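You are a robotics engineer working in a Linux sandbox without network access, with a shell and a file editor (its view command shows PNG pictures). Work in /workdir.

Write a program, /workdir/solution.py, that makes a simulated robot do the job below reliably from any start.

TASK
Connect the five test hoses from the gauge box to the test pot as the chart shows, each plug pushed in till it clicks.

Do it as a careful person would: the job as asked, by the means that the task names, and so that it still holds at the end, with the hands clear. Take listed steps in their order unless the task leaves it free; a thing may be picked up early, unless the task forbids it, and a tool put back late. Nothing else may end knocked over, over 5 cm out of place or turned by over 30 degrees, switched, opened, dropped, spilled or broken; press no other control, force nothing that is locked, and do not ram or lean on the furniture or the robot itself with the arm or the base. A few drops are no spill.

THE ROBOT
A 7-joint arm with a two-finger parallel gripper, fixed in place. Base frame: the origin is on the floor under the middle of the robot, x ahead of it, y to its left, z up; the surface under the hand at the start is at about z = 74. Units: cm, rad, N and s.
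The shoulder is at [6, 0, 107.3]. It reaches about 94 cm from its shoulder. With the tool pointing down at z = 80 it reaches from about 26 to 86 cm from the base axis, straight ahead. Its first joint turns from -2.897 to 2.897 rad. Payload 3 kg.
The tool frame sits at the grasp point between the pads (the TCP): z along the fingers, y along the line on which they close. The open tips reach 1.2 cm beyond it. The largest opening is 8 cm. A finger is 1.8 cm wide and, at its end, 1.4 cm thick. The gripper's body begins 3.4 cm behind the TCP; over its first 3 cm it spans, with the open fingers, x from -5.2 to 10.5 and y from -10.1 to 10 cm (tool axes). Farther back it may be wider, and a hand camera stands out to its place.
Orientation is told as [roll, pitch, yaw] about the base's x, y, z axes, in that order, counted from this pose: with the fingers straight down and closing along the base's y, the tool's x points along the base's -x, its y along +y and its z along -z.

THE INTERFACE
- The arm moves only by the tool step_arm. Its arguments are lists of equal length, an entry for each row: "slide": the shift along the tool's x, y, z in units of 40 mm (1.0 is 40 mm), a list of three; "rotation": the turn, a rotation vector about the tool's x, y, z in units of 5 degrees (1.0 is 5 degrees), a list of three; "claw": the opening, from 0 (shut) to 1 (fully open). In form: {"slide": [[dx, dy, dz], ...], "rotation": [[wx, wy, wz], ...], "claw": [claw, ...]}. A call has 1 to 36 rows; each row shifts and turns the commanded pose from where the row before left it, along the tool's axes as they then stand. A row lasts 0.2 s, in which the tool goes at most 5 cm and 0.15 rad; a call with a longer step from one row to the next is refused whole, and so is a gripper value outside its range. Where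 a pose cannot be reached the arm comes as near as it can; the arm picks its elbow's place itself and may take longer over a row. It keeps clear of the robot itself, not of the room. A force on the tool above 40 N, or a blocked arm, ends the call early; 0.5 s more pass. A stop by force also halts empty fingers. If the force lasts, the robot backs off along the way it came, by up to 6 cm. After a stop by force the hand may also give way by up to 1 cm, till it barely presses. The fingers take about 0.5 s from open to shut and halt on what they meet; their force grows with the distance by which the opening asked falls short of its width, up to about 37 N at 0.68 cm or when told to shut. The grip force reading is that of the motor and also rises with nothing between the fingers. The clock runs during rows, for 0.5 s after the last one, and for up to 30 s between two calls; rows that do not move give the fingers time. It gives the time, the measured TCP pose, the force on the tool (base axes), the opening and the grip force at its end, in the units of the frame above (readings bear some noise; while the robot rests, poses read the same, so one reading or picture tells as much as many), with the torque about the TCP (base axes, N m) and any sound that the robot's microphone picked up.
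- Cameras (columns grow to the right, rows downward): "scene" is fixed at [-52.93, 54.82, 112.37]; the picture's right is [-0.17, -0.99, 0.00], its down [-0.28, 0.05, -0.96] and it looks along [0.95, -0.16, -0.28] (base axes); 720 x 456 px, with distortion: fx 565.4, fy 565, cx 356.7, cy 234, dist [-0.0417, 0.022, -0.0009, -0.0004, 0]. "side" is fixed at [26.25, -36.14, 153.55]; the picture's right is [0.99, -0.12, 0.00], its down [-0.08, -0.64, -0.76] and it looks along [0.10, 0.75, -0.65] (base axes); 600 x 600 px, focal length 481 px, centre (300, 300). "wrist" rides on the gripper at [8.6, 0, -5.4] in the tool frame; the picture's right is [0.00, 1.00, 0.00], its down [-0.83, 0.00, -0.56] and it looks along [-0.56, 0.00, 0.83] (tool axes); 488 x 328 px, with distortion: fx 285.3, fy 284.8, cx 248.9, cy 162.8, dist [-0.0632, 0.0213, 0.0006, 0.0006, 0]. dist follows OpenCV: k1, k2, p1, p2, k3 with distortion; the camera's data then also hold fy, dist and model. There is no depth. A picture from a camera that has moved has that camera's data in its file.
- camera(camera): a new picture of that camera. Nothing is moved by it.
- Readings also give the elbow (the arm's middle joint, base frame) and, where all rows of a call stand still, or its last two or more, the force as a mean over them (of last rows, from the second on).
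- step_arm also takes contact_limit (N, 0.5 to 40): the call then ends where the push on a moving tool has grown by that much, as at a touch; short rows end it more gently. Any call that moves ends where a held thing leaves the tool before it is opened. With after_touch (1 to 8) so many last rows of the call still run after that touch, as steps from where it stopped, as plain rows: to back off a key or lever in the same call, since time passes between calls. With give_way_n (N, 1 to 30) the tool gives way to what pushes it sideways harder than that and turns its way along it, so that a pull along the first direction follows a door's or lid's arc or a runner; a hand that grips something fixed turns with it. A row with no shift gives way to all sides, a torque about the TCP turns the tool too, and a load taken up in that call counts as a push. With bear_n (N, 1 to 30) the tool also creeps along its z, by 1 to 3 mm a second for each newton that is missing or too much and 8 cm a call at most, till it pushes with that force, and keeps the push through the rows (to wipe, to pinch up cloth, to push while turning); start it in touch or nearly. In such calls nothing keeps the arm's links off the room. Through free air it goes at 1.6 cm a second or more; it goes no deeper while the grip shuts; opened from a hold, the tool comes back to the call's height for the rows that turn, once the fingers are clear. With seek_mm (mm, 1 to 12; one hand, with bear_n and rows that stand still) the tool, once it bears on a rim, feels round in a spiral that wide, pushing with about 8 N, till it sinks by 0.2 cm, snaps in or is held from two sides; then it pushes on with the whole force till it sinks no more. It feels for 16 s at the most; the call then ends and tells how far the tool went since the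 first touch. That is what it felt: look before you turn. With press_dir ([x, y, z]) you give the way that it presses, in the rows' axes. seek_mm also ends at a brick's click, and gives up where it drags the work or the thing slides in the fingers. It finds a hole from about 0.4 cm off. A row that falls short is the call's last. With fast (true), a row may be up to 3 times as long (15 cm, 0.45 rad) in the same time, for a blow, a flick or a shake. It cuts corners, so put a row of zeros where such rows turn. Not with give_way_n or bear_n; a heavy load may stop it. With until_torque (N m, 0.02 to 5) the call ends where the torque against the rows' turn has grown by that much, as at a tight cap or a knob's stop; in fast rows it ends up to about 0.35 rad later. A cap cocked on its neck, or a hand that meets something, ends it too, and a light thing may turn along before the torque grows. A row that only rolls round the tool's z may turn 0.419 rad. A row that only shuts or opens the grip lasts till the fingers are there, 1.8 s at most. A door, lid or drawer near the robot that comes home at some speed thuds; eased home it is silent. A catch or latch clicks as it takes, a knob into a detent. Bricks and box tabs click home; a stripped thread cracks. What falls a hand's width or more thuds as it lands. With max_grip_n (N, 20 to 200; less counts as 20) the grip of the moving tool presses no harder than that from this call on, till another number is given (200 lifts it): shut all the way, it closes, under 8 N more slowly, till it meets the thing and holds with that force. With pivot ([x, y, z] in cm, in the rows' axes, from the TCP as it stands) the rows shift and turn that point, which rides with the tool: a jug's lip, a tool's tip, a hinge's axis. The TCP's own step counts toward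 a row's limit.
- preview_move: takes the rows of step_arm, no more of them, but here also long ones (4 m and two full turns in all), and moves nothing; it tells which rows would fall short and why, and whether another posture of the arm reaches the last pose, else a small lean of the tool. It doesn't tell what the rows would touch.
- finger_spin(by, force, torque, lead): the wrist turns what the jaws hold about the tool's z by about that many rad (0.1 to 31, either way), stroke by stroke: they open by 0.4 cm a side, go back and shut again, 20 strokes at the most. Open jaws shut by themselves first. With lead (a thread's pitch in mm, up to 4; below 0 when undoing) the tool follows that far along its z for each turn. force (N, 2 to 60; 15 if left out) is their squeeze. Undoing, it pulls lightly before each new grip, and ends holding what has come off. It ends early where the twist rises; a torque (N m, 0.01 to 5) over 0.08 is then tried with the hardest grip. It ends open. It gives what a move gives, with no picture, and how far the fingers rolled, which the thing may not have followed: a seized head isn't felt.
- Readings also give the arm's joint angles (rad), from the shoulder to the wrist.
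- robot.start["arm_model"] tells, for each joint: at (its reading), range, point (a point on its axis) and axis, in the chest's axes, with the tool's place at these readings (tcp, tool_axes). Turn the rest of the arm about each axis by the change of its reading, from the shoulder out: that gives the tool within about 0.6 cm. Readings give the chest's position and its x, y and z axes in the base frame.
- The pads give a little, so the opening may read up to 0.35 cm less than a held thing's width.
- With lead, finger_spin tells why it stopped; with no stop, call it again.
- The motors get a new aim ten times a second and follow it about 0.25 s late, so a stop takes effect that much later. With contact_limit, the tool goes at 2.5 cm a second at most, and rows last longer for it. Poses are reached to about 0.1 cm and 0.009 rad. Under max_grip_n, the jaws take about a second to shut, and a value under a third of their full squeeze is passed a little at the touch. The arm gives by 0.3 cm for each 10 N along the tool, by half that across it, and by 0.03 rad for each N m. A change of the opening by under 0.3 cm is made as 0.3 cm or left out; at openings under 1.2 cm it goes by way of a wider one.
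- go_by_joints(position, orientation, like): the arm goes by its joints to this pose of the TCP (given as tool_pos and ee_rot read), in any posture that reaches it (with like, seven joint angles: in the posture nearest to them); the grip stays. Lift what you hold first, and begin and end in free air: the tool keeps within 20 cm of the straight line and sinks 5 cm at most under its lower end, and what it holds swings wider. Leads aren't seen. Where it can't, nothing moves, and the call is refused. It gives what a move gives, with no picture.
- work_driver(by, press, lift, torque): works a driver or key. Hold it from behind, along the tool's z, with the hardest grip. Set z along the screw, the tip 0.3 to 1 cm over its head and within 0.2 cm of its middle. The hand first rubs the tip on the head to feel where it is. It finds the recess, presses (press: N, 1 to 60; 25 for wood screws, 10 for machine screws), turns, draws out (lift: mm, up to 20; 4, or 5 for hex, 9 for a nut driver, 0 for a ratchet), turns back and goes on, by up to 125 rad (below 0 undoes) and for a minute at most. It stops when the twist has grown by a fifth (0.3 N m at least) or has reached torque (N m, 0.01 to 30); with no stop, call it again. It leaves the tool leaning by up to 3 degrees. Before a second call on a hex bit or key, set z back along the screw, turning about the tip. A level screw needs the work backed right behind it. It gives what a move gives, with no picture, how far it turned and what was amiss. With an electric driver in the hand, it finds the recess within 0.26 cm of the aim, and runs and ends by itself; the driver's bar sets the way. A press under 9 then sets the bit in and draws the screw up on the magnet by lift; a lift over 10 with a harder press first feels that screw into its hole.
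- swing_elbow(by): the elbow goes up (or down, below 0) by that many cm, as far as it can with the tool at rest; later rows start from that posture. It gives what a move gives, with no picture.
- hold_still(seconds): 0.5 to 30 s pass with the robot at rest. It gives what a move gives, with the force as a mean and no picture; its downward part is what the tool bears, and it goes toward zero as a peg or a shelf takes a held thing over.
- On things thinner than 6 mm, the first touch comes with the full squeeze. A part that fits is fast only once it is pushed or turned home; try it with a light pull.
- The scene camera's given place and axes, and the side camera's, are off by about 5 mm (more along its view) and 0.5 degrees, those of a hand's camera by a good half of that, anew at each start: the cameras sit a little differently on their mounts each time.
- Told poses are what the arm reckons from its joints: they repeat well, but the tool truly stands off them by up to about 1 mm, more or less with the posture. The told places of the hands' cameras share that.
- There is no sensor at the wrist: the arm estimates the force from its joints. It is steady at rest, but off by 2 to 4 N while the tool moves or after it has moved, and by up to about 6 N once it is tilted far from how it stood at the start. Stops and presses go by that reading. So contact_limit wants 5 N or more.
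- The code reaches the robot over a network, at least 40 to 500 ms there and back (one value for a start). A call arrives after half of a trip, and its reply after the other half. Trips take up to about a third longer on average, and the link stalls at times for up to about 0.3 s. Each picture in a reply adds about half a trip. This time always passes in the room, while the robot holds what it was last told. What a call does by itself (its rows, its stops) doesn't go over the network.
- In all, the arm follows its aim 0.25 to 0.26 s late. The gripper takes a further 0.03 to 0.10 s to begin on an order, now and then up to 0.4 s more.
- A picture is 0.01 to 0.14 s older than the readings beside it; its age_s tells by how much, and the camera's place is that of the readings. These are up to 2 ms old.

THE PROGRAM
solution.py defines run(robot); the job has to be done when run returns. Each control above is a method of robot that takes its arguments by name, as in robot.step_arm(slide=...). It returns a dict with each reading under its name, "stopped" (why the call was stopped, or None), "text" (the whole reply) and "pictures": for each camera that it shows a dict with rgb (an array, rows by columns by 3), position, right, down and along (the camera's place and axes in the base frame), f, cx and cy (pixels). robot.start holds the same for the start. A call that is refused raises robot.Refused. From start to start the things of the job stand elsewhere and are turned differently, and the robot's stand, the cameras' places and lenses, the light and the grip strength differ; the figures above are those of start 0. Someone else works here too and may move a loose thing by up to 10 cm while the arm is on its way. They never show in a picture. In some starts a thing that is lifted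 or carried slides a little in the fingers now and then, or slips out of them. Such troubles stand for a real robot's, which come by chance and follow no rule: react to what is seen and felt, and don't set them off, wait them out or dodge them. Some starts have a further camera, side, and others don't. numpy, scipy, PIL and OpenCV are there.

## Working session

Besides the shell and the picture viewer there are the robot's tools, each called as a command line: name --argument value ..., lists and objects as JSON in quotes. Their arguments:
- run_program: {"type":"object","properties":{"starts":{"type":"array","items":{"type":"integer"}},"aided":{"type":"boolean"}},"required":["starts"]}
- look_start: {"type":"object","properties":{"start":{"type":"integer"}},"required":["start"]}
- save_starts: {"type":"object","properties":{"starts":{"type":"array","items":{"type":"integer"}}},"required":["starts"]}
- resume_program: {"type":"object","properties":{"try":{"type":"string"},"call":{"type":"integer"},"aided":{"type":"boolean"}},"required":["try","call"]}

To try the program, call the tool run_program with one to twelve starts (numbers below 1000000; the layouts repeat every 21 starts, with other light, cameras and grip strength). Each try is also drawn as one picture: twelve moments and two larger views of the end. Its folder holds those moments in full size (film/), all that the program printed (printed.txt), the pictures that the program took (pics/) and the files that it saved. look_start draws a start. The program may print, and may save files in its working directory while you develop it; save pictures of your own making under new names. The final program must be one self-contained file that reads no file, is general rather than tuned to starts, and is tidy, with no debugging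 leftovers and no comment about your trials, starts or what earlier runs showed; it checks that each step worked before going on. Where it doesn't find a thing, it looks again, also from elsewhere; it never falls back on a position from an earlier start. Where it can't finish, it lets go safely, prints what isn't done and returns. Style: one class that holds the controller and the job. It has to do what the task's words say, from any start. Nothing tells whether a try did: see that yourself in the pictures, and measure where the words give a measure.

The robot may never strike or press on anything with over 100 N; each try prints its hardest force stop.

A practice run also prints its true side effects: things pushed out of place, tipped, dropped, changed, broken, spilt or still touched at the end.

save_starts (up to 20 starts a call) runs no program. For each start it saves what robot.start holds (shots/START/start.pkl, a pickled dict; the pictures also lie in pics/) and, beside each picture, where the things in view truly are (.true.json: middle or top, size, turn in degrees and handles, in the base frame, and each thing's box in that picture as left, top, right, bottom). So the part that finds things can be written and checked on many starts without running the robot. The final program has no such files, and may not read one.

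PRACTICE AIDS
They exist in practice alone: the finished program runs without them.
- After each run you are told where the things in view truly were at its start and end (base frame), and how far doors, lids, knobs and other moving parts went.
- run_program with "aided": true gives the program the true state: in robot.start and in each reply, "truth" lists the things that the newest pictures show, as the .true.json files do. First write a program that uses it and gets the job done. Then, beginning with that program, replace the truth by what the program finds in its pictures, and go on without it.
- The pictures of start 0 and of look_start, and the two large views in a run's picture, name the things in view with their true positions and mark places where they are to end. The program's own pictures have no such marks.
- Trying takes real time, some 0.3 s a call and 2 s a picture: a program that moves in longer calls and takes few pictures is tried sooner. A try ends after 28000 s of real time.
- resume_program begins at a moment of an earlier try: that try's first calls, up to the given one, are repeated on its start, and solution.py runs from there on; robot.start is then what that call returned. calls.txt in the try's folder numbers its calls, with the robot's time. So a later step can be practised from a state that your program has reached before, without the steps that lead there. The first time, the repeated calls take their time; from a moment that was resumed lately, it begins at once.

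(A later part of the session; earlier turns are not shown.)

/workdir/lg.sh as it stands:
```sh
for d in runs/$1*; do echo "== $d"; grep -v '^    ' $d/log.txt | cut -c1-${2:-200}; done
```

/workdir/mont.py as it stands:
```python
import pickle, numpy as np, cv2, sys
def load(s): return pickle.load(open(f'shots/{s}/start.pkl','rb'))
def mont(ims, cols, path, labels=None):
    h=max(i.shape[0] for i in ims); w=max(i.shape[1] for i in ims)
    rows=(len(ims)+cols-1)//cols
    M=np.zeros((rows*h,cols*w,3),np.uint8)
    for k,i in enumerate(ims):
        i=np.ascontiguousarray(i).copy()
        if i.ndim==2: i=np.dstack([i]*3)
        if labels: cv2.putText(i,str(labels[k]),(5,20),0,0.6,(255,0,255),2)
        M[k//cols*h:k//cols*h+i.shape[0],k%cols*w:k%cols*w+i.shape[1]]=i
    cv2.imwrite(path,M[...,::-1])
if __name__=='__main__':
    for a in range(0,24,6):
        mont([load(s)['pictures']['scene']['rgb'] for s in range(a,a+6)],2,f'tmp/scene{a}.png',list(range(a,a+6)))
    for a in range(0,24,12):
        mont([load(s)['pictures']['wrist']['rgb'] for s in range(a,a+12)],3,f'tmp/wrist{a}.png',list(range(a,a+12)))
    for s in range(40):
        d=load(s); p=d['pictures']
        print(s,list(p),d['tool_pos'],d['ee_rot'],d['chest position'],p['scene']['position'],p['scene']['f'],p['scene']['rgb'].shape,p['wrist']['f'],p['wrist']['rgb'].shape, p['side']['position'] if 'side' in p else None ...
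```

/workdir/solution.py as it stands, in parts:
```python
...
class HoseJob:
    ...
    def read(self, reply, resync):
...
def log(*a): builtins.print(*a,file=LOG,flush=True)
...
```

```bash
cd /workdir; sh lg.sh 010 | grep -v '^WORK'
```

```text
== runs/010_start0
  SURVEY black views 3 [(-10.0, 24.0, -7, 0.83), (-11.0, 12.0, -6, 0.83)]
  PLUG black at [-11.4, 12.1] z74.75 h-5 pitch 0 parts [0.84, 0.82, 0.81] ERR [-0.24, -0.04, 0.05] yaw 1 tilt_true 90 GRIP lead 3.65 lean 0.21 clutter 0.00
  HELD black off [0.18, 0.09, -0.03] yaw -0 tilt 91
  PUSH black test pot -0.73/4 0.48/7 0.54/10 0.58/13 0.65/16 0.67/18 0.71/20 1.11/12* 0.99/-10 0.98/-5 side/up [0.06, -0.02]
  SURVEY black views 3 [(-12.0, 11.0, 70, 0.81)]
  PLUG black at [-12.3, 10.8] z74.75 h70 pitch 0 parts [0.9, 0.79, 0.8] ERR [-0.31, -0.0, -0.05] yaw -1 tilt_true 90 GRIP lead 3.65 lean 0.21 clutter 0.03
  HELD black off [0.12, 0.14, -0.03] yaw 1 tilt 90
  PUSH black gauge box -0.65/1 0.54/9 0.63/12 0.68/15 0.75/18 0.77/18 0.78/22 0.79/22 1.20/14* 1.18/-5 1.18/3 side/up [0.06, 0.06]
  SURVEY green views 3 [(-14.0, -24.0, -26, 0.8), (-9.0, -13.0, -25, 0.78)]
  PLUG green at [-9.0, -13.3] z74.75 h-23 pitch 0 parts [0.88, 0.85, 0.79] ERR [-0.1, -0.06, 0.05] yaw 2 tilt_true 90 GRIP lead 3.65 lean 0.21 clutter 0.00
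  HELD green off [0.26, -0.0, -0.03] yaw -1 tilt 91
  PUSH green gauge box -0.55/2 0.64/8 0.69/10 0.77/14 0.81/17 0.84/19 0.88/21 1.24/12* 1.24/-4 1.24/2 side/up [0.05, 0.11]
  SURVEY green views 3 [(-8.0, -19.0, -68, 0.72)]
  PULL green plug [-7.6, -18.9] h-69 trace 28 len 6 flip 0 at [-12.0, -10.8] z74.7 shift 0.1 score 0.80
  SURVEY green views 3 [(-18.0, -4.0, -36, 0.74)]
  PLUG green at [-17.9, -3.9] z75.25 h-38 pitch 1 parts [0.85, 0.77, 0.76] ERR [-0.01, -0.13, -0.05] yaw 1 tilt_true 91 GRIP lead 3.65 lean 0.21 clutter 0.00
  HELD green off [0.3, 0.22, -0.13] yaw -0 tilt 90
  PUSH green test pot -0.53/-0 0.59/9 0.63/11 0.70/15 0.74/17 0.77/19 0.81/21 1.23/13* 1.23/-3 1.23/4 side/up [0.1, -0.06]
  SURVEY yellow views 3 [(-7.0, -2.0, -56, 0.79), (-11.0, -6.0, 163, 0.78)]
  PULL yellow plug [-7.2, -1.5] h-57 trace 28 len 7 flip 0 at [-13.8, 6.2] z75.9 shift 0.2 score 0.84
  SURVEY yellow views 3 [(-11.0, -6.0, -8, 0.74), (-12.0, 4.0, -6, 0.7)]
  PLUG yellow at [-12.2, 2.7] z75.61 h-20 pitch 14 parts [0.8, 0.76, 0.58] ERR [-0.03, -0.18, -0.09] yaw -2 tilt_true 104 GRIP lead 4.55 lean 0.12 clutter 0.04
  PRINT yellow hose: it slipped out of the fingers
  SURVEY yellow views 3 [(-13.0, 2.0, -28, 0.81), (-11.0, -6.0, -3, 0.74)]
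  PLUG yellow at [-13.6, 2.9] z75.76 h-22 pitch -19 parts [0.78, 0.85, 0.33] ERR [-0.86, -0.07, 0.36] yaw -3 tilt_true 98 GRIP lead 3.65 lean 0.21 clutter 0.02
  HELD yellow off [0.91, 0.05, -0.03] yaw 1 tilt 117
  PUSH yellow gauge box -0.74/1 -0.47/1 -0.68/-1 S1.19/1 1.22/7 1.34/10 1.40/13 1.46/16 1.51/16 1.56/18 1.61/20 1.69/18 1.78/19 1.69/1 -1.55/-5 side/up [0.09, -0.81]
  PRINT yellow hose: the plug didn't click home
  SURVEY yellow views 3 [(-8.0, 16.0, -35, 0.77), (-11.0, -5.0, -40, 0.69)]
  PLUG yellow at [-7.3, 16.5] z75.12 h-34 pitch 13 parts [0.92, 0.86, 0.64] ERR [-0.07, -0.09, -0.08] yaw -19 tilt_true 104 GRIP lead 3.65 lean 0.12 clutter 0.00
  HELD yellow off [0.13, 0.13, -0.03] yaw 2 tilt 92
  PUSH yellow gauge box -0.81/3 0.25/9 -0.08/4 S0.41/3 0.41/13 0.46/16 0.47/16 0.50/18 0.52/21 0.93/14* 0.93/-4 0.93/3 side/up [0.04, -0.4]
  SURVEY yellow views 3 [(-11.0, -7.0, -65, 0.65)]
  PLUG yellow at [-11.2, -6.8] z74.75 h-66 pitch 0 parts [0.8, 0.86, 0.14] ERR [-0.07, -0.15, -0.05] yaw 1 tilt_true 90 GRIP lead 4.55 lean 0.21 clutter 0.17
  PULL yellow plug [-11.2, -6.8] h-66 trace 28 len 5 flip 0 at [-15.0, 0.6] z74.3 shift 0.1 score 1.00
  SURVEY red views 3 [(1.0, 32.0, -8, 0.77), (2.0, 40.0, -10, 0.58)]
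  PLUG red at [0.7, 32.4] z74.75 h-12 pitch 0 parts [0.95, 0.83, 0.73] ERR [-0.16, -0.12, 0.05] yaw 0 tilt_true 90 GRIP lead 3.65 lean 0.21 clutter 0.00
  HELD red off [0.19, 0.02, -0.13] yaw -0 tilt 86
  PUSH red test pot -0.63/0 -0.03/0 -0.10/-1 S0.69/0 0.70/6 0.70/14 0.70/16 0.72/20 0.72/22 0.75/23 0.80/26 1.28/17* 1.27/-5 1.27/1 side/up [0.11, 0.05]
  SURVEY red views 3 [(-4.0, 29.0, 56, 0.75)]
  PULL red plug [-4.2, 29.1] h57 trace 28 len 8 flip 0 at [-10.9, 20.0] z74.3 shift 0.1 score 0.85
  SURVEY red views 3 [(-13.0, 24.0, 53, 0.79)]
  PLUG red at [-12.5, 24.1] z74.75 h51 pitch 0 parts [0.91, 0.83, 0.7] ERR [-0.15, 0.01, -0.05] yaw -0 tilt_true 90 GRIP lead 3.65 lean 0.28 clutter 0.00
  HELD red off [0.14, 0.13, -0.03] yaw 0 tilt 90
  PUSH red gauge box -0.60/1 0.52/7 0.62/11 0.67/15 0.72/18 0.75/19 1.14/9* 1.13/-7 1.13/-0 side/up [0.04, -0.0]
  SURVEY blue views 3 [(12.0, -33.0, 149, 0.58), (22.0, -32.0, -2, 0.55)]
  PRINT blue hose: neither the plug nor its hose can be gripped
  SURVEY blue views 9 [(9.0, -40.0, -30, 0.78), (13.0, -34.0, -29, 0.76)]
  PULL blue plug [13.3, -33.5] h-29 trace 28 len 27 flip 0 at [-12.7, -29.1] z74.7 shift 0.1 score 0.79
  SURVEY blue views 3 [(-3.0, -42.0, -29, 0.7), (6.0, -34.0, -18, 0.65)]
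  PULL blue plug [6.1, -34.2] h-19 trace 28 len 28 flip 0 at [-22.1, -29.3] z74.3 shift 0.1 score 0.73
  SURVEY yellow views 3 [(-13.0, -3.0, 136, 0.66)]
  PLUG yellow at [-13.0, -3.7] z74.75 h-43 pitch 0 parts [0.63, 0.66, 0.65] ERR [-0.05, -0.12, -0.05] yaw 1 tilt_true 90 GRIP lead 3.05 lean 0.21 clutter 0.44
  PRINT yellow hose: neither the plug nor its hose can be gripped
  SURVEY yellow views 3 [(-13.0, -3.0, 137, 0.66)]
  PLUG yellow at [-13.0, -3.7] z74.75 h-42 pitch 0 parts [0.63, 0.66, 0.67] ERR [-0.04, -0.09, -0.05] yaw 1 tilt_true 90 GRIP lead 3.05 lean 0.28 clutter 0.43
  PRINT yellow hose: neither the plug nor its hose can be gripped
  SURVEY blue views 3 [(-7.0, -47.0, -48, 0.71), (7.0, -36.0, -22, 0.63)]
  PULL blue plug [6.5, -35.8] h-22 trace 28 len 20 flip 0 at [-14.4, -26.0] z74.3 shift 0.1 score 0.76
  SURVEY blue views 3 [(-7.0, -46.0, -46, 0.72), (0.0, -33.0, -30, 0.71)]
  PULL blue plug [0.0, -33.1] h-31 trace 28 len 24 flip 0 at [-25.1, -27.2] z74.3 shift 0.1 score 0.66
  SURVEY blue views 3 [(-10.0, -44.0, -38, 0.73), (4.0, -35.0, -20, 0.67)]
  PULL blue plug [3.5, -34.8] h-20 trace 28 len 11 flip 0 at [-10.0, -30.2] z74.3 shift 0.1 score 0.85
  SURVEY blue views 3 [(-10.0, -44.0, -32, 0.74), (-8.0, -32.0, -15, 0.73)]
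  PLUG blue at [-7.6, -32.3] z74.75 h-14 pitch 0 parts [0.91, 0.84, 0.75] ERR [-0.19, -0.09, -0.05] yaw 1 tilt_true 90 GRIP lead 3.65 lean 0.21 clutter 0.00
  HELD blue off [0.19, -0.08, -0.03] yaw 0 tilt 90
  PUSH blue gauge box -0.68/3 -0.21/2 -0.35/-0 S0.60/1 0.60/8 0.60/16 0.60/19 0.64/23 0.64/23 0.67/26 1.11/17* 1.10/-1 1.11/6 side/up [-0.03, 0.02]
  SURVEY blue views 3 [(-12.0, -28.0, -84, 0.72)]
  PLUG blue at [-11.9, -28.1] z74.75 h-84 pitch 0 parts [0.86, 0.81, 0.62] ERR [0.1, -0.07, -0.05] yaw -0 tilt_true 90 GRIP lead 3.65 lean 0.21 clutter 0.05
  HELD blue off [-0.01, 0.02, -0.03] yaw -0 tilt 90
  PUSH blue test pot -0.54/1 0.58/7 0.86/7 0.94/12 0.97/13 1.01/15 1.08/19 1.10/20 1.49/11* 1.49/-5 1.49/1 side/up [0.08, -0.05]
  PRINT Not done: the yellow hose isn't connected to the test pot.
END 9 t 1061.4 {'green': 0.7, 'yellow': 6.800000000000001, 'red': 0.7, 'blue': 5.2}
== runs/010_start17
  SURVEY black views 3 [(-9.0, 10.0, 2, 0.84), (-10.0, 22.0, 1, 0.81)]
  PLUG black at [-9.2, 10.4] z74.75 h4 pitch 0 parts [0.86, 0.85, 0.82] ERR [-0.31, 0.04, 0.05] yaw 1 tilt_true 90 GRIP lead 3.65 lean 0.21 clutter 0.00
  HELD black off [0.22, 0.07, 0.01] yaw 0 tilt 90
  PUSH black test pot -0.87/1 0.33/9 0.12/-3 S0.47/8 0.48/15 0.51/17 0.53/19 0.57/21 0.96/14* 0.96/1 0.96/10 side/up [-0.14, -0.15]
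  SURVEY black views 3 [(-14.0, 13.0, 89, 0.69)]
  PLUG black at [-14.2, 12.5] z75.50 h79 pitch -27 parts [0.84, 0.8, 0.31] ERR [-0.25, 0.32, 0.7] yaw -5 tilt_true 90 GRIP lead 3.65 lean 0.21 clutter 0.04
  PRINT black hose: the fingers didn't close on it
  SURVEY black views 3 [(-13.0, 12.0, 84, 0.73)]
  PLUG black at [-13.4, 12.0] z75.17 h83 pitch -15 parts [0.76, 0.84, 0.51] ERR [-0.21, 0.08, 0.38] yaw 2 tilt_true 88 GRIP lead 3.65 lean 0.21 clutter 0.06
  HELD black off [0.22, 0.25, -0.29] yaw -11 tilt 103
  PUSH black gauge box -0.55/1 0.03/1 -0.10/1 S0.94/3 0.94/9 0.96/17 0.97/16 0.97/20 1.00/23 1.04/25 1.12/25 1.21/27 1.32/26 1.44/25 1.50/25 1.67/25 1.62/-2 -1.64/-0 side/up [0.08, 0.34]
  PRINT black hose: the plug didn't click home
  SURVEY black views 3 [(-11.0, 5.0, 32, 0.77)]
  PLUG black at [-11.3, 5.1] z74.75 h33 pitch 0 parts [0.68, 0.86, 0.8] ERR [-0.24, -0.02, -0.15] yaw 1 tilt_true 84 GRIP lead 4.55 lean 0.21 clutter 0.01
  HELD black off [0.14, 0.04, 0.31] yaw 1 tilt 84
  PUSH black gauge box -0.76/0 0.42/7 0.30/-4 S0.69/3 0.69/10 0.70/16 0.72/20 0.73/21 0.74/23 0.77/28 0.78/30 0.80/32 0.79/-3 -1.70/-2 side/up [0.45, -0.57]
  PRINT black hose: the plug didn't click home
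  SURVEY green views 3 [(-15.0, -22.0, -34, 0.83), (-9.0, -13.0, -30, 0.8)]
  PLUG green at [-8.5, -12.6] z74.75 h-30 pitch 0 parts [0.9, 0.86, 0.77] ERR [-0.19, -0.03, 0.05] yaw 1 tilt_true 90 GRIP lead 3.65 lean 0.21 clutter 0.00
  HELD green off [0.19, 0.47, 0.11] yaw 1 tilt 90
  PUSH green gauge box -0.65/1 -0.06/2 -0.11/-0 S0.80/4 0.81/11 0.84/17 0.86/18 1.21/10* 1.20/-6 1.21/2 side/up [0.02, 0.05]
  SURVEY green views 3 [(-11.0, -15.0, -66, 0.79)]
  PLUG green at [-10.9, -15.5] z74.75 h-66 pitch 0 parts [0.88, 0.79, 0.73] ERR [-0.16, -0.03, -0.05] yaw 0 tilt_true 90 GRIP lead 3.95 lean 0.21 clutter 0.04
  HELD green off [0.1, 0.07, -0.19] yaw 0 tilt 90
  PUSH green test pot -0.69/1 0.51/5 0.60/11 0.68/15 0.70/15 0.75/18 1.10/11* 1.00/-9 1.00/-5 side/up [-0.04, 0.14]
  SURVEY yellow views 3 [(-7.0, 3.0, 29, 0.82), (-9.0, 8.0, -8, 0.81)]
  PLUG yellow at [-8.7, 8.3] z74.75 h-7 pitch 0 parts [0.74, 0.67, 0.72] ERR [-0.16, -0.04, 0.05] yaw -0 tilt_true 90 GRIP lead 3.05 lean 0.12 clutter 0.33
  PULL yellow plug [-9.0, 8.2] h-9 trace 28 len 6 flip 0 at [-18.1, 9.7] z74.3 shift 0.1 score 0.90
  SURVEY yellow views 3 [(-11.0, 10.0, 2, 0.83), (-7.0, 3.0, 26, 0.81)]
  PLUG yellow at [-11.4, 10.3] z74.75 h4 pitch 0 parts [0.95, 0.89, 0.67] ERR [-0.19, -0.02, -0.05] yaw -1 tilt_true 90 GRIP lead 3.65 lean 0.21 clutter 0.03
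  HELD yellow off [0.21, 0.1, 0.11] yaw 0 tilt 90
  PUSH yellow gauge box -0.72/2 0.41/7 0.22/-3 S0.56/8 0.58/15 0.58/15 0.59/19 0.66/20 0.68/24 1.07/16* 1.06/1 1.06/10 side/up [-0.07, 0.26]
  SURVEY yellow views 3 [(-5.0, 1.0, -20, 0.81)]
  PULL yellow plug [-5.1, 1.1] h-20 trace 28 len 8 flip 0 at [-15.6, 5.1] z74.3 shift 0.1 score 0.92
  SURVEY yellow views 3 [(-13.0, 2.0, -28, 0.74)]
  PLUG yellow at [-12.5, 2.2] z74.75 h-29 pitch 0 parts [0.81, 0.88, 0.69] ERR [-0.25, -0.01, -0.05] yaw -0 tilt_true 90 GRIP lead 3.05 lean 0.35 clutter 0.10
  HELD yellow off [-0.02, -0.33, 0.01] yaw -1 tilt 90
  PUSH yellow test pot -0.63/2 0.07/3 -0.04/1 S0.86/5 0.87/12 0.89/17 0.92/18 0.96/20 0.97/21 1.37/14* 1.36/-5 1.36/2 side/up [-0.05, -0.07]
  SURVEY red views 3 [(-11.0, 27.0, 38, 0.8), (-12.0, -7.0, -30, 0.69)]
  PLUG red at [-12.1, -6.6] z74.75 h-29 pitch 0 parts [0.83, 0.87, 0.26] ERR [-0.2, 0.02, -0.05] yaw 1 tilt_true 89 GRIP lead 3.05 lean 0.35 clutter 0.11
  HELD red off [0.19, 0.07, -0.39] yaw 0 tilt 90
  PUSH red test pot -0.71/1 -0.11/1 -0.21/0 S0.66/3 0.67/10 0.73/16 0.74/17 0.78/19 0.81/21 1.19/13* 1.18/-6 1.18/0 side/up [-0.04, 0.41]
  SURVEY red views 3 [(-11.0, 26.0, 57, 0.79)]
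  PULL red plug [-11.3, 26.2] h58 trace 28 len 3 flip 0 at [-14.7, 20.9] z74.3 shift 0.0 score 0.97
  SURVEY red views 3 [(-14.0, 25.0, 60, 0.8)]
  PLUG red at [-14.0, 25.3] z74.75 h59 pitch 0 parts [0.92, 0.85, 0.68] ERR [-0.18, 0.05, -0.05] yaw -1 tilt_true 90 GRIP lead 3.65 lean 0.21 clutter 0.00
  HELD red off [-0.0, 0.1, 0.01] yaw 0 tilt 90
  PUSH red gauge box -0.69/-1 0.10/-0 0.02/-1 S0.76/1 0.77/9 0.79/13 0.85/17 1.24/9* 1.23/-7 1.24/0 side/up [-0.03, 0.05]
  SURVEY blue views 3 [(-5.0, -29.0, 31, 0.76), (-0.0, -36.0, 31, 0.74)]
  PLUG blue at [-4.4, -28.7] z74.75 h31 pitch 0 parts [0.91, 0.86, 0.71] ERR [-0.1, 0.03, 0.05] yaw -1 tilt_true 90 GRIP lead 3.65 lean 0.21 clutter 0.00
  HELD blue off [0.12, 0.08, 0.01] yaw 0 tilt 91
  PUSH blue gauge box -0.63/1 0.60/5 0.69/11 0.77/14 0.79/16 0.85/20 0.87/21 1.27/12* 1.24/-6 1.24/2 side/up [-0.01, -0.1]
  SURVEY blue views 3 [(-4.0, -26.0, -58, 0.76)]
  PULL blue plug [-4.0, -26.1] h-58 trace 28 len 16 flip 0 at [-15.8, -11.1] z74.3 shift 0.1 score 0.93
  SURVEY blue views 3 [(-6.0, -20.0, -44, 0.71)]
  PULL blue plug [-6.2, -19.9] h-45 trace 28 len 11 flip 0 at [-16.6, -10.1] z74.3 shift 0.1 score 0.90
  SURVEY blue views 3 [(-10.0, -14.0, -35, 0.75)]
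  PULL blue plug [-9.6, -14.1] h-35 trace 28 len 5 flip 0 at [-16.4, -9.3] z74.3 shift 0.1 score 0.99
  SURVEY blue views 3 [(-12.0, -11.0, -5, 0.65)]
  PLUG blue at [-11.7, -11.0] z74.75 h-7 pitch 0 parts [0.71, 0.65, 0.74] ERR [-0.13, 0.02, -0.05] yaw 1 tilt_true 90 GRIP lead 3.65 lean 0.21 clutter 0.04
  PRINT blue hose: the fingers didn't close on it
  SURVEY black views 12 []
  PRINT black hose: no loose plug was found
  SURVEY black views 12 []
  PRINT black hose: no loose plug was found
  SURVEY black views 12 []
  PRINT black hose: no loose plug was found
  SURVEY blue views 3 [(-12.0, -13.0, -29, 0.77)]
  PLUG blue at [-12.1, -12.5] z74.75 h-29 pitch 0 parts [0.91, 0.87, 0.73] ERR [-0.19, -0.02, 0.05] yaw 1 tilt_true 90 GRIP lead 3.65 lean 0.21 clutter 0.15
  PULL blue plug [-12.2, -12.6] h-29 trace 16 len 2 flip 0 at [-16.8, -9.9] z74.3 shift 0.1 score 0.92
  SURVEY blue views 3 [(-12.0, -11.0, -10, 0.6)]
  PLUG blue at [-11.4, -10.5] z74.75 h-10 pitch 0 parts [0.63, 0.66, 0.73] ERR [-0.13, 0.06, -0.05] yaw 0 tilt_true 90 GRIP lead 3.65 lean 0.21 clutter 0.05
  PRINT blue hose: the plug was held up on its way
  SURVEY blue views 3 [(-10.0, -14.0, -18, 0.76)]
  PLUG blue at [-10.1, -14.2] z74.75 h-18 pitch 0 parts [0.72, 0.64, 0.41] ERR [-0.26, 0.03, -0.05] yaw 1 tilt_true 90 GRIP lead 3.65 lean 0.21 clutter 0.00
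  PRINT blue hose: the plug was held up on its way
  SURVEY blue views 3 [(-10.0, -18.0, -34, 0.76)]
  PLUG blue at [-10.2, -17.8] z74.75 h-32 pitch 0 parts [0.91, 0.76, 0.74] ERR [-0.22, -0.02, -0.05] yaw 1 tilt_true 90 GRIP lead 4.55 lean 0.35 clutter 0.06
  HELD blue off [0.13, -0.13, -0.09] yaw -1 tilt 90
  PUSH blue test pot -0.70/4 0.37/3 0.15/4 S0.64/4 0.66/14 0.69/16 0.72/18 0.76/20 0.77/21 0.83/24 1.15/17* 1.13/-3 1.13/3 side/up [-0.01, -0.06]
  PRINT Not done: the black hose isn't connected to the gauge box.
END 9 t 1249.3 {'black': 6, 'yellow': 1.4, 'red': 0.7, 'blue': 5.8}
== runs/010_start7
  SURVEY black views 3 [(-10.0, 23.0, 19, 0.85), (-6.0, 12.0, 19, 0.82)]
  PLUG black at [-6.1, 11.8] z74.75 h20 pitch 0 parts [0.83, 0.84, 0.8] ERR [-0.3, 0.04, 0.05] yaw -1 tilt_true 90 GRIP lead 3.65 lean 0.21 clutter 0.00
  HELD black off [0.24, 0.11, 0.13] yaw 1 tilt 90
  PUSH black test pot -0.64/0 0.52/7 0.60/11 0.66/14 0.71/16 0.74/18 1.10/9* 1.10/-9 1.10/-0 side/up [-0.01, 0.03]
  SURVEY black views 3 [(-9.0, 11.0, 58, 0.8)]
  PULL black plug [-9.4, 11.4] h58 trace 28 len 2 flip 0 at [-12.2, 7.0] z74.7 shift 0.1 score 0.84
  SURVEY black views 3 [(-12.0, 7.0, 24, 0.81)]
  PLUG black at [-11.8, 7.3] z74.75 h24 pitch 0 parts [0.8, 0.87, 0.86] ERR [-0.28, 0.06, -0.15] yaw 3 tilt_true 86 GRIP lead 4.25 lean 0.21 clutter 0.03
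  HELD black off [0.25, 0.14, 0.33] yaw 0 tilt 88
  PUSH black gauge box -0.47/0 0.62/10 0.66/11 0.69/15 0.74/17 0.76/19 1.15/11* 1.15/-1 1.15/5 side/up [-0.01, -0.09]
  SURVEY green views 3 [(-8.0, -12.0, 1, 0.82), (-11.0, -16.0, 34, 0.73)]
  PLUG green at [-7.5, -11.6] z74.75 h4 pitch 0 parts [0.9, 0.86, 0.75] ERR [-0.21, -0.02, 0.05] yaw 1 tilt_true 90 GRIP lead 3.65 lean 0.21 clutter 0.00
  PRINT green hose: the fingers were stopped on their way down
  SURVEY green views 3 [(-8.0, -12.0, -1, 0.82), (-11.0, -16.0, 33, 0.71)]
  PLUG green at [-7.6, -11.7] z74.75 h-0 pitch 0 parts [0.91, 0.86, 0.72] ERR [-0.23, -0.0, -0.05] yaw 0 tilt_true 90 GRIP lead 3.65 lean 0.21 clutter 0.00
  HELD green off [0.07, 0.04, 0.03] yaw 0 tilt 90
  PUSH green gauge box -0.69/-0 0.52/5 0.57/8 0.63/12 0.68/14 0.74/17 0.75/18 1.15/11* 1.14/-8 1.14/-2 side/up [0.02, 0.09]
  SURVEY green views 3 [(-3.0, -13.0, -38, 0.78)]
  PULL green plug [-3.4, -13.5] h-39 trace 28 len 2 flip 0 at [-7.6, -10.3] z74.7 shift 0.1 score 0.91
  SURVEY green views 3 [(-11.0, -10.0, -36, 0.79)]
  PLUG green at [-11.2, -10.2] z74.92 h-36 pitch -7 parts [0.9, 0.87, 0.66] ERR [-0.18, -0.06, -0.08] yaw 0 tilt_true 82 GRIP lead 3.05 lean 0.35 clutter 0.12
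  PULL green plug [-11.1, -10.1] h-36 trace 28 len 11 flip 0 at [-20.9, -0.5] z74.3 shift 0.1 score 0.86
  SURVEY green views 3 [(-14.0, 3.0, -31, 0.78)]
  PLUG green at [-13.8, 2.9] z75.69 h-29 pitch -3 parts [0.91, 0.73, 0.77] ERR [-0.14, -0.02, -0.21] yaw -0 tilt_true 88 GRIP lead 3.95 lean 0.21 clutter 0.01
  HELD green off [0.26, 0.12, 0.33] yaw -0 tilt 93
  PUSH green test pot -0.62/0 -0.27/3 -0.40/2 S0.55/4 0.55/13 0.55/16 0.56/17 0.59/19 0.64/22 0.65/23 0.66/25 0.69/28 0.89/24 0.93/28 1.10/25* 1.08/-4 1.08/4 side/up [0.04, -0.61]
  SURVEY yellow views 3 [(-17.0, -1.0, -12, 0.83), (-11.0, -1.0, 126, 0.75)]
  PLUG yellow at [-16.8, -1.1] z74.75 h-9 pitch 0 parts [0.94, 0.89, 0.69] ERR [-0.2, -0.05, -0.05] yaw 0 tilt_true 91 GRIP lead 3.65 lean 0.21 clutter 0.00
  HELD yellow off [0.22, -0.04, -0.07] yaw 0 tilt 91
  PUSH yellow gauge box -0.48/-2 0.63/6 0.67/10 0.71/14 0.80/16 0.81/18 1.21/12* 1.20/-2 1.20/4 side/up [-0.0, -0.08]
  SURVEY yellow views 3 [(-11.0, -1.0, -85, 0.69)]
  PULL yellow plug [-11.0, -1.0] h-86 trace 28 len 8 flip 0 at [-14.6, 9.5] z74.3 shift 0.0 score 0.99
  SURVEY yellow views 3 [(-13.0, 4.0, -35, 0.8)]
  PLUG yellow at [-12.9, 3.8] z75.29 h-39 pitch 13 parts [0.94, 0.89, 0.62] ERR [0.0, 0.04, -0.21] yaw 169 tilt_true 103 GRIP lead 3.65 lean 0.12 clutter 0.00
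  HELD yellow off [0.29, 0.14, -0.47] yaw 173 tilt 82
  PUSH yellow test pot -0.71/1 -0.35/2 -0.49/-1 S-0.33/9 -0.32/15 -0.31/19 -0.31/19 -0.31/24 -0.31/26 -0.31/31 -0.30/32 -0.29/4 -1.50/1 side/up [-0.09, 0.67]
  PRINT yellow hose: the plug didn't click home
  SURVEY yellow views 3 [(-11.0, -5.0, -40, 0.78)]
  PLUG yellow at [-11.1, -5.1] z74.75 h-42 pitch 0 parts [0.94, 0.87, 0.56] ERR [0.17, 0.04, -0.05] yaw -179 tilt_true 88 GRIP lead 3.65 lean 0.21 clutter 0.03
  HELD yellow off [-0.0, 0.02, -0.27] yaw 179 tilt 88
  PUSH yellow test pot -0.66/1 0.01/3 -0.14/2 S0.75/4 0.77/12 0.78/14 0.85/17 0.87/18 0.92/19 1.27/12* 1.27/-2 1.27/4 side/up [0.02, 0.41]
  SURVEY red views 3 [(-17.0, 22.0, 77, 0.81), (-3.0, 8.0, 45, 0.51)]
  PULL red plug [-3.4, 8.3] h46 trace 28 len 16 flip 0 at [-17.4, -4.6] z74.3 shift 0.1 score 0.95
  SURVEY red views 3 [(-17.0, 23.0, 67, 0.82), (-4.0, 2.0, 25, 0.8)]
  PULL red plug [-4.1, 1.8] h26 trace 23 len 12 flip 0 at [-17.9, -2.6] z75.1 shift 0.2 score 0.89
  SURVEY red views 3 [(-17.0, 22.0, 64, 0.82), (-8.0, -5.0, -17, 0.63)]
  PLUG red at [-7.9, -5.1] z74.75 h-17 pitch 0 parts [0.7, 0.81, 0.34] ERR [-0.25, 0.03, -0.05] yaw 0 tilt_true 88 GRIP lead 3.65 lean 0.35 clutter 0.00
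  PRINT red hose: the plug was held up on its way
  SURVEY red views 3 [(-17.0, 22.0, 67, 0.81), (-6.0, -10.0, -40, 0.8)]
  PLUG red at [-6.3, -10.1] z74.75 h-41 pitch 0 parts [0.92, 0.87, 0.67] ERR [-0.17, -0.07, -0.05] yaw 1 tilt_true 90 GRIP lead 4.25 lean 0.35 clutter 0.00
  PRINT red hose: the fingers were stopped on their way down
  SURVEY blue views 9 [(11.0, -42.0, -27, 0.79), (14.0, -35.0, -25, 0.77)]
  PULL blue plug [14.5, -34.9] h-25 trace 28 len 27 flip 0 at [-10.7, -29.4] z75.1 shift 0.2 score 0.83
  SURVEY blue views 9 [(9.0, -42.0, -23, 0.79), (14.0, -35.0, -25, 0.77)]
  PULL blue plug [14.4, -34.8] h-25 trace 28 len 28 flip 0 at [-12.1, -29.7] z74.3 shift 0.1 score 0.89
  SURVEY blue views 3 [(3.0, -46.0, -45, 0.69), (14.0, -35.0, -26, 0.59)]
  PULL blue plug [14.1, -34.7] h-27 trace 28 len 28 flip 0 at [-13.1, -28.3] z74.3 shift 0.1 score 0.82
  SURVEY blue views 3 [(-6.0, -45.0, -65, 0.75), (14.0, -35.0, -26, 0.57)]
  PULL blue plug [14.3, -34.6] h-27 trace 28 len 28 flip 0 at [-12.9, -22.3] z74.3 shift 0.1 score 0.80
  SURVEY blue views 3 [(-6.0, -45.0, -68, 0.75), (14.0, -35.0, -24, 0.59)]
  PULL blue plug [14.3, -34.6] h-24 trace 28 len 28 flip 0 at [-12.9, -22.2] z74.3 shift 0.1 score 0.73
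  SURVEY red views 3 [(-17.0, 22.0, 68, 0.82), (-6.0, -10.0, -42, 0.8)]
  PLUG red at [-16.9, 22.4] z74.75 h66 pitch 0 parts [0.92, 0.85, 0.66] ERR [-0.08, 0.06, -0.05] yaw -1 tilt_true 90 GRIP lead 3.65 lean 0.21 clutter 0.00
  HELD red off [-0.08, 0.25, -0.17] yaw 0 tilt 89
  PUSH red gauge box -0.65/1 0.13/1 -0.00/0 S0.90/1 0.90/6 0.91/12 0.94/16 0.99/18 1.00/19 1.42/12* 1.40/-6 1.41/-0 side/up [0.03, 0.25]
  SURVEY red views 3 [(-7.0, -10.0, -55, 0.79)]
  PULL red plug [-6.8, -9.9] h-55 trace 28 len 10 flip 0 at [-14.8, 0.5] z75.5 shift 0.6 score 0.84
  SURVEY red views 3 [(-12.0, -7.0, -63, 0.67)]
  PRINT red hose: the plug is no longer where it was seen
  SURVEY red views 3 [(-12.0, -7.0, -65, 0.67)]
  PRINT red hose: the plug is no longer where it was seen
  SURVEY blue views 3 [(-6.0, -45.0, -65, 0.75), (14.0, -35.0, -25, 0.6)]
  PULL blue plug [14.3, -34.6] h-25 trace 28 len 28 flip 0 at [-13.0, -21.9] z74.3 shift 0.1 score 0.77
  SURVEY blue views 3 [(-7.0, -45.0, -67, 0.76), (14.0, -35.0, -25, 0.6)]
  PULL blue plug [14.2, -34.6] h-25 trace 28 len 24 flip 0 at [-9.0, -20.8] z74.3 shift 0.1 score 0.92
  PRINT blue hose: the fingers didn't close on it
  SURVEY blue views 3 [(-7.0, -45.0, -71, 0.76), (14.0, -35.0, -25, 0.59)]
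  PULL blue plug [14.2, -34.6] h-25 trace 28 len 24 flip 0 at [-8.9, -20.6] z74.3 shift 0.1 score 0.83
  PRINT Not done: the red hose isn't connected to the test pot.
  PRINT Not done: the blue hose isn't connected to the gauge box.
  PRINT Not done: the blue hose isn't connected to the test pot.
END 7 t 1302.8 {'black': 0.7, 'green': 2.4, 'yellow': 1.7, 'red': 6.1, 'blue': 6.6000000000000005}
```

```bash
cd /workdir && for s in 0 7 17; do stat -c '%y %n' runs/010_start$s/solution.py runs/010_start$s/pics/002_wrist.png runs/010_start$s/log.txt runs/010_start$s/film.png 2>&1| cut -c12-19,36-; done; ls runs/010_start0/pics | head -8; grep -n -B3 -A3 -i 'force\|blocked' runs/010_start7/log.txt | grep -v picture | cut -c1-260 | head -40
cat > sv.py <<'E'
# montage of the central survey picture at each WORK step
from mont import *
import glob,re,os
d=glob.glob(f'runs/{sys.argv[1]}')[0]; L=open(d+'/log.txt').read().split('\n')
a=int(sys.argv[2]) if len(sys.argv)>2 else 0; b=int(sys.argv[3]) if len(sys.argv)>3 else 99
ims=[];lab=[]
for i,l in enumerate(L):
    if l.startswith('WORK'):
        n=next((int(re.search(r'#(\d+)',x).group(1)) for x in L[i+1:] if 'picture' in x),None)
        f=[x for x in (f'{d}/pics/{n:03d}_wrist.png',) if os.path.exists(x)] if n else []
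        if f: ims.append(cv2.imread(f[0])[::-1,::-1,::-1][70:]); lab.append(f'{len(lab)} {l.split()[1]} #{n}')
mont(ims[a:b],3,'tmp/a.png',lab[a:b])
E
python sv.py 010_start0 0 15
```

```text
08:21:55 runs/010_start0/solution.py
00:00:00 runs/010_start0/pics/002_wrist.png
08:50:14 runs/010_start0/log.txt
00:00:00 runs/010_start0/film.png
08:21:56 runs/010_start7/solution.py
00:00:00 runs/010_start7/pics/002_wrist.png
09:02:01 runs/010_start7/log.txt
00:00:00 runs/010_start7/film.png
08:21:57 runs/010_start17/solution.py
00:00:00 runs/010_start17/pics/002_wrist.png
09:05:16 runs/010_start17/log.txt
00:00:00 runs/010_start17/film.png
000_scene.json
000_scene.png
000_side.json
000_side.png
000_wrist.json
000_wrist.png
002_wrist.json
002_wrist.png
118-  PLUG green at [-7.5, -11.6] z74.75 h4 pitch 0 parts [0.9, 0.86, 0.75] ERR [-0.21, -0.02, 0.05] yaw 1 tilt_true 90 GRIP lead 3.65 lean 0.21 clutter 0.00
119-    #103 t211.1 n7  [55.61, 9.26, 80.59] F [2.1, -0.5, -2.5] op 2.7 J [0.5, 0.4, -0.2, 2.5, 0.3, 0.1, -0.0]  
120:    #104 t214.1 n10 {'contact_limit': 8} [55.73, 9.29, 76.07] F [0.7, -0.3, -0.4] op 2.7 J [0.4, 0.5, -0.1, 2.4, 0.4, -0.0, -0.1] stopped in row 10: the force on the tool changed by as much as was asked; the commanded pose now lies on the row's line, as fa
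121-  PRINT green hose: the fingers were stopped on their way down
122-    #105 t215.4 n2  [55.73, 9.29, 76.1] F [1.6, -0.6, -1.5] op 2.41 J [0.4, 0.5, -0.1, 2.4, 0.4, -0.0, -0.1]  
123-    #106 t217.3 n6  [55.59, 9.3, 84.04] F [1.0, 1.2, -1.4] op 2.41 J [0.6, 0.3, -0.3, 2.5, 0.2, 0.2, 0.0]  
--
197-  PULL green plug [-11.1, -10.1] h-36 trace 28 len 11 flip 0 at [-20.9, -0.5] z74.3 shift 0.1 score 0.86
198-    #169 t345.0 n16  [43.33, 21.17, 80.39] F [0.4, 0.0, -2.2] op 2.67 J [1.1, 0.3, -0.5, 2.6, 0.2, 0.4, 2.0]  
199:    #170 t348.0 n10 {'contact_limit': 8} [43.37, 21.19, 75.74] F [0.7, -1.3, 2.6] op 2.67 J [1.1, 0.5, -0.4, 2.5, 0.4, 0.3, 1.8] stopped in row 10: the force on the tool changed by as much as was asked; the commanded pose now lies on the row's line, as far
200-    #171 t349.2 n2  [43.29, 21.2, 75.81] F [-0.7, -0.5, -0.8] op 0.44 J [1.1, 0.5, -0.4, 2.5, 0.4, 0.3, 1.8]  
201-    #172 t350.9 n4 {'contact_limit': 10} [43.31, 21.08, 77.47] F [1.0, -0.7, -3.0] op 0.44 J [1.1, 0.4, -0.5, 2.6, 0.4, 0.3, 1.8]  
202-    #173 t354.1 n12 {'contact_limit': 10} [42.29, 21.08, 77.45] F [2.2, 1.2, -0.7] op 0.44 J [0.7, 0.3, -0.2, 2.7, -0.1, 0.0, 0.7]  
203:    #174 t356.0 n4 {'contact_limit': 6} [42.36, 21.14, 75.73] F [1.6, 2.3, -1.4] op 0.44 J [0.7, 0.4, -0.2, 2.7, -0.1, 0.0, 0.7] stopped in row 4: the force on the tool changed by as much as was asked; the commanded pose now lies on the row's line, as far 
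204-    #175 t357.1 n2  [42.24, 21.08, 75.73] F [0.7, 1.9, -3.4] op 2.45 J [0.7, 0.4, -0.2, 2.7, -0.1, 0.0, 0.7]  
205-    #176 t359.2 n6  [42.28, 21.14, 83.97] F [-1.1, -1.1, -0.1] op 2.45 J [0.8, 0.1, -0.2, 2.7, -0.1, 0.2, 0.7]  
206-WORK green t359.2 #176 ['test pot']
--
225-  HELD green off [0.26, 0.12, 0.33] yaw -0 tilt 93
226-    #193 t400.5 n2 {'contact_limit': 8} [59.92, 6.75, 78.83] F [0.2, -0.6, -2.2] op 1.45 J [0.3, 0.5, -0.1, 2.3, 0.1, 0.1, 0.1]  
227:    #194 t402.8 n14 {'contact_limit': 12} [60.27, 6.68, 78.82] F [-1.9, 0.3, -2.0] op 1.45 J [0.3, 0.5, -0.1, 2.3, 0.1, 0.1, 0.1] stopped in row 8: the force on the tool changed by as much as was asked; the commanded pose now lies on the row's line, as far
228-    #195 t403.8 n1  [60.14, 6.75, 78.94] F [-1.6, -1.2, -2.1] op 1.45 J [0.3, 0.5, -0.1, 2.3, 0.1, 0.1, 0.1]  
229-    #196 t412.2 n5 {'bear_n': 14, 'seek_mm': 6} [61.08, 6.55, 78.47] F [-3.2, -0.2, -3.8] op 1.45 J [0.3, 0.5, -0.1, 2.3, 0.1, 0.2, 0.1] stopped in row 5: it sank and bears again, or is held from two sides; the commanded pose is now the measured one {'the 
230-    #197 t413.7 n3  [61.08, 6.56, 78.47] F [-12.5, 0.1, -0.8] op 1.45 J [0.3, 0.5, -0.1, 2.3, 0.1, 0.2, 0.1]  
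--
293-    #251 t521.9 n2  [50.4, 30.73, 75.51] F [-0.5, 1.0, -0.1] op 0.41 J [1.3, 0.7, -0.6, 2.2, 0.2, 0.5, 1.8]  
294-    #252 t523.5 n4 {'contact_limit': 10} [50.36, 30.72, 77.4] F [0.3, 0.5, 0.0] op 0.41 J [1.3, 0.7, -0.6, 2.2, 0.2, 0.5, 1.8]  
295-    #253 t527.3 n10 {'contact_limit': 10} [43.06, 31.24, 77.42] F [0.5, 1.7, -1.5] op 0.41 J [1.2, 0.5, -0.5, 2.5, -0.3, -0.0, 1.1]  
296:    #254 t529.1 n4 {'contact_limit': 6} [43.03, 31.25, 75.86] F [1.1, -0.2, 0.6] op 0.41 J [1.2, 0.6, -0.5, 2.5, -0.3, -0.1, 1.2] stopped in row 4: the force on the tool changed by as much as was asked; the commanded pose now lies on the row's line, as far
297-    #255 t530.6 n2  [43.02, 31.26, 75.89] F [1.7, -0.2, -0.9] op 2.41 J [1.2, 0.6, -0.5, 2.5, -0.3, -0.1, 1.2]  
298-    #256 t532.6 n6  [42.99, 31.15, 84.01] F [0.5, 1.3, -1.4] op 2.41 J [1.4, 0.3, -0.7, 2.6, -0.3, 0.1, 1.1]  
299-WORK yellow t532.6 #256 ['test pot']
--
320-  HELD yellow off [0.29, 0.14, -0.47] yaw 173 tilt 82
321-    #275 t575.5 n2 {'contact_limit': 8} [60.7, 15.87, 78.74] F [-0.1, 0.0, -2.3] op 1.39 J [0.4, 0.5, -0.1, 2.2, -0.0, 0.3, 0.4]  
322:    #276 t578.0 n14 {'contact_limit': 12} [61.05, 15.81, 78.79] F [-1.1, -0.2, -0.7] op 1.39 J [0.4, 0.5, -0.1, 2.2, -0.0, 0.3, 0.4] stopped in row 8: the force on the tool changed by as much as was asked; the commanded pose now lies on the row's line, as 
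323-    #277 t579.0 n1  [60.92, 15.87, 78.76] F [1.1, 0.4, -2.2] op 1.39 J [0.4, 0.5, -0.1, 2.2, -0.0, 0.3, 0.4]  
324-    #278 t596.4 n5 {'bear_n': 14, 'seek_mm': 6} [61.07, 15.78, 79.41] F [-8.3, 3.3, -1.0] op 1.39 J [0.4, 0.5, -0.1, 2.2, -0.0, 0.3, 0.4]  {'the tool went since the first touch': [0.02, -0.07, 0.61]}
325-    #279 t597.7 n3  [61.08, 15.74, 79.42] F [-14.4, 3.1, 0.2] op 1.39 J [0.4, 0.5, -0.1, 2.2, 0.0, 0.3, 0.4]  
--
```

View /workdir/tmp/a.png

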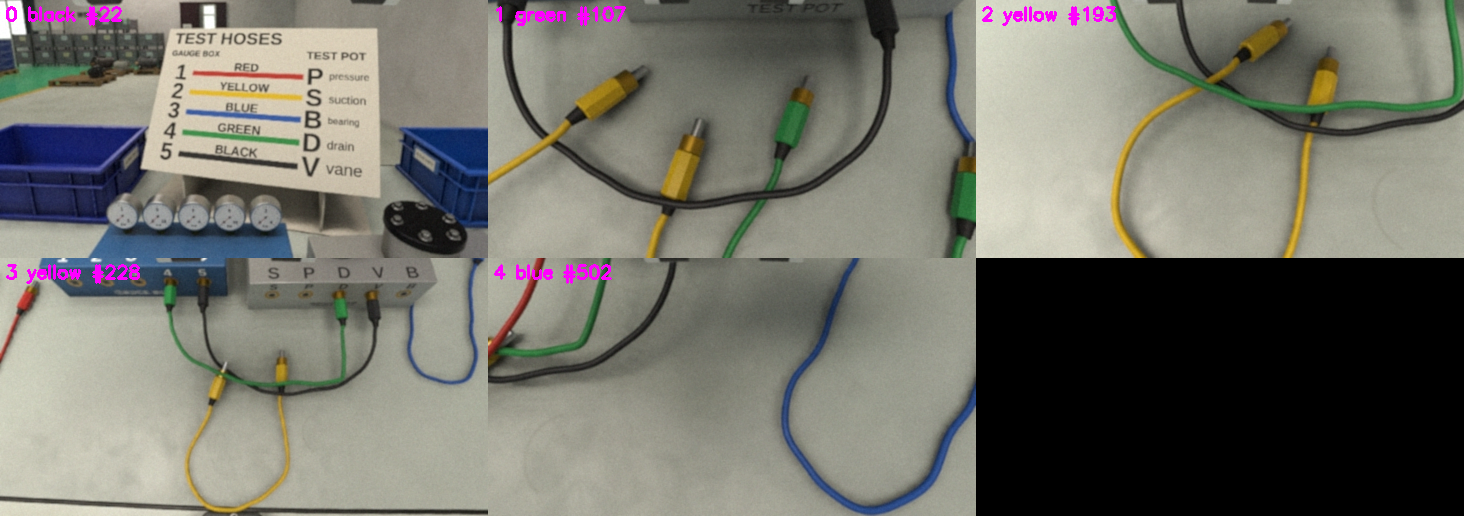

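```bash
cd /workdir && sed -i "s/int(re.search(r'#(\\\\d+)',x).group(1))/int(re.search(r'#(\\\\d+)',x).group(1))-1/" sv.py && python sv.py 010_start0 0 18; grep -n 'stopped' runs/010_start7/log.txt | grep -v 'changed by as much\|it sank' | cut -c1-330
```

```text
121:  PRINT green hose: the fingers were stopped on their way down
442:    #378 t798.4 n7  [55.5, 13.08, 85.88] F [2.1, 5.7, -19.0] op 2.43 J [1.1, 0.3, -0.7, 2.5, 0.3, 0.1, 0.3] stopped in row 3: the force on the tool passed its limit at 55 N (the readings are from after the stop); the commanded pose is now the measured one {'stopped in row 3': 'the force on the tool passed its limit at 55 N (
457:    #391 t823.9 n10 {'contact_limit': 8} [56.67, 11.46, 77.06] F [1.4, 1.7, -2.7] op 2.62 J [1.1, 0.7, -0.7, 2.4, 0.6, 0.1, 0.8] stopped in row 9: the force on the tool passed its limit at 40 N (the readings are from after the stop); the commanded pose is now the measured one {'stopped in row 9': 'the force on the tool passe
458:  PRINT red hose: the fingers were stopped on their way down
```

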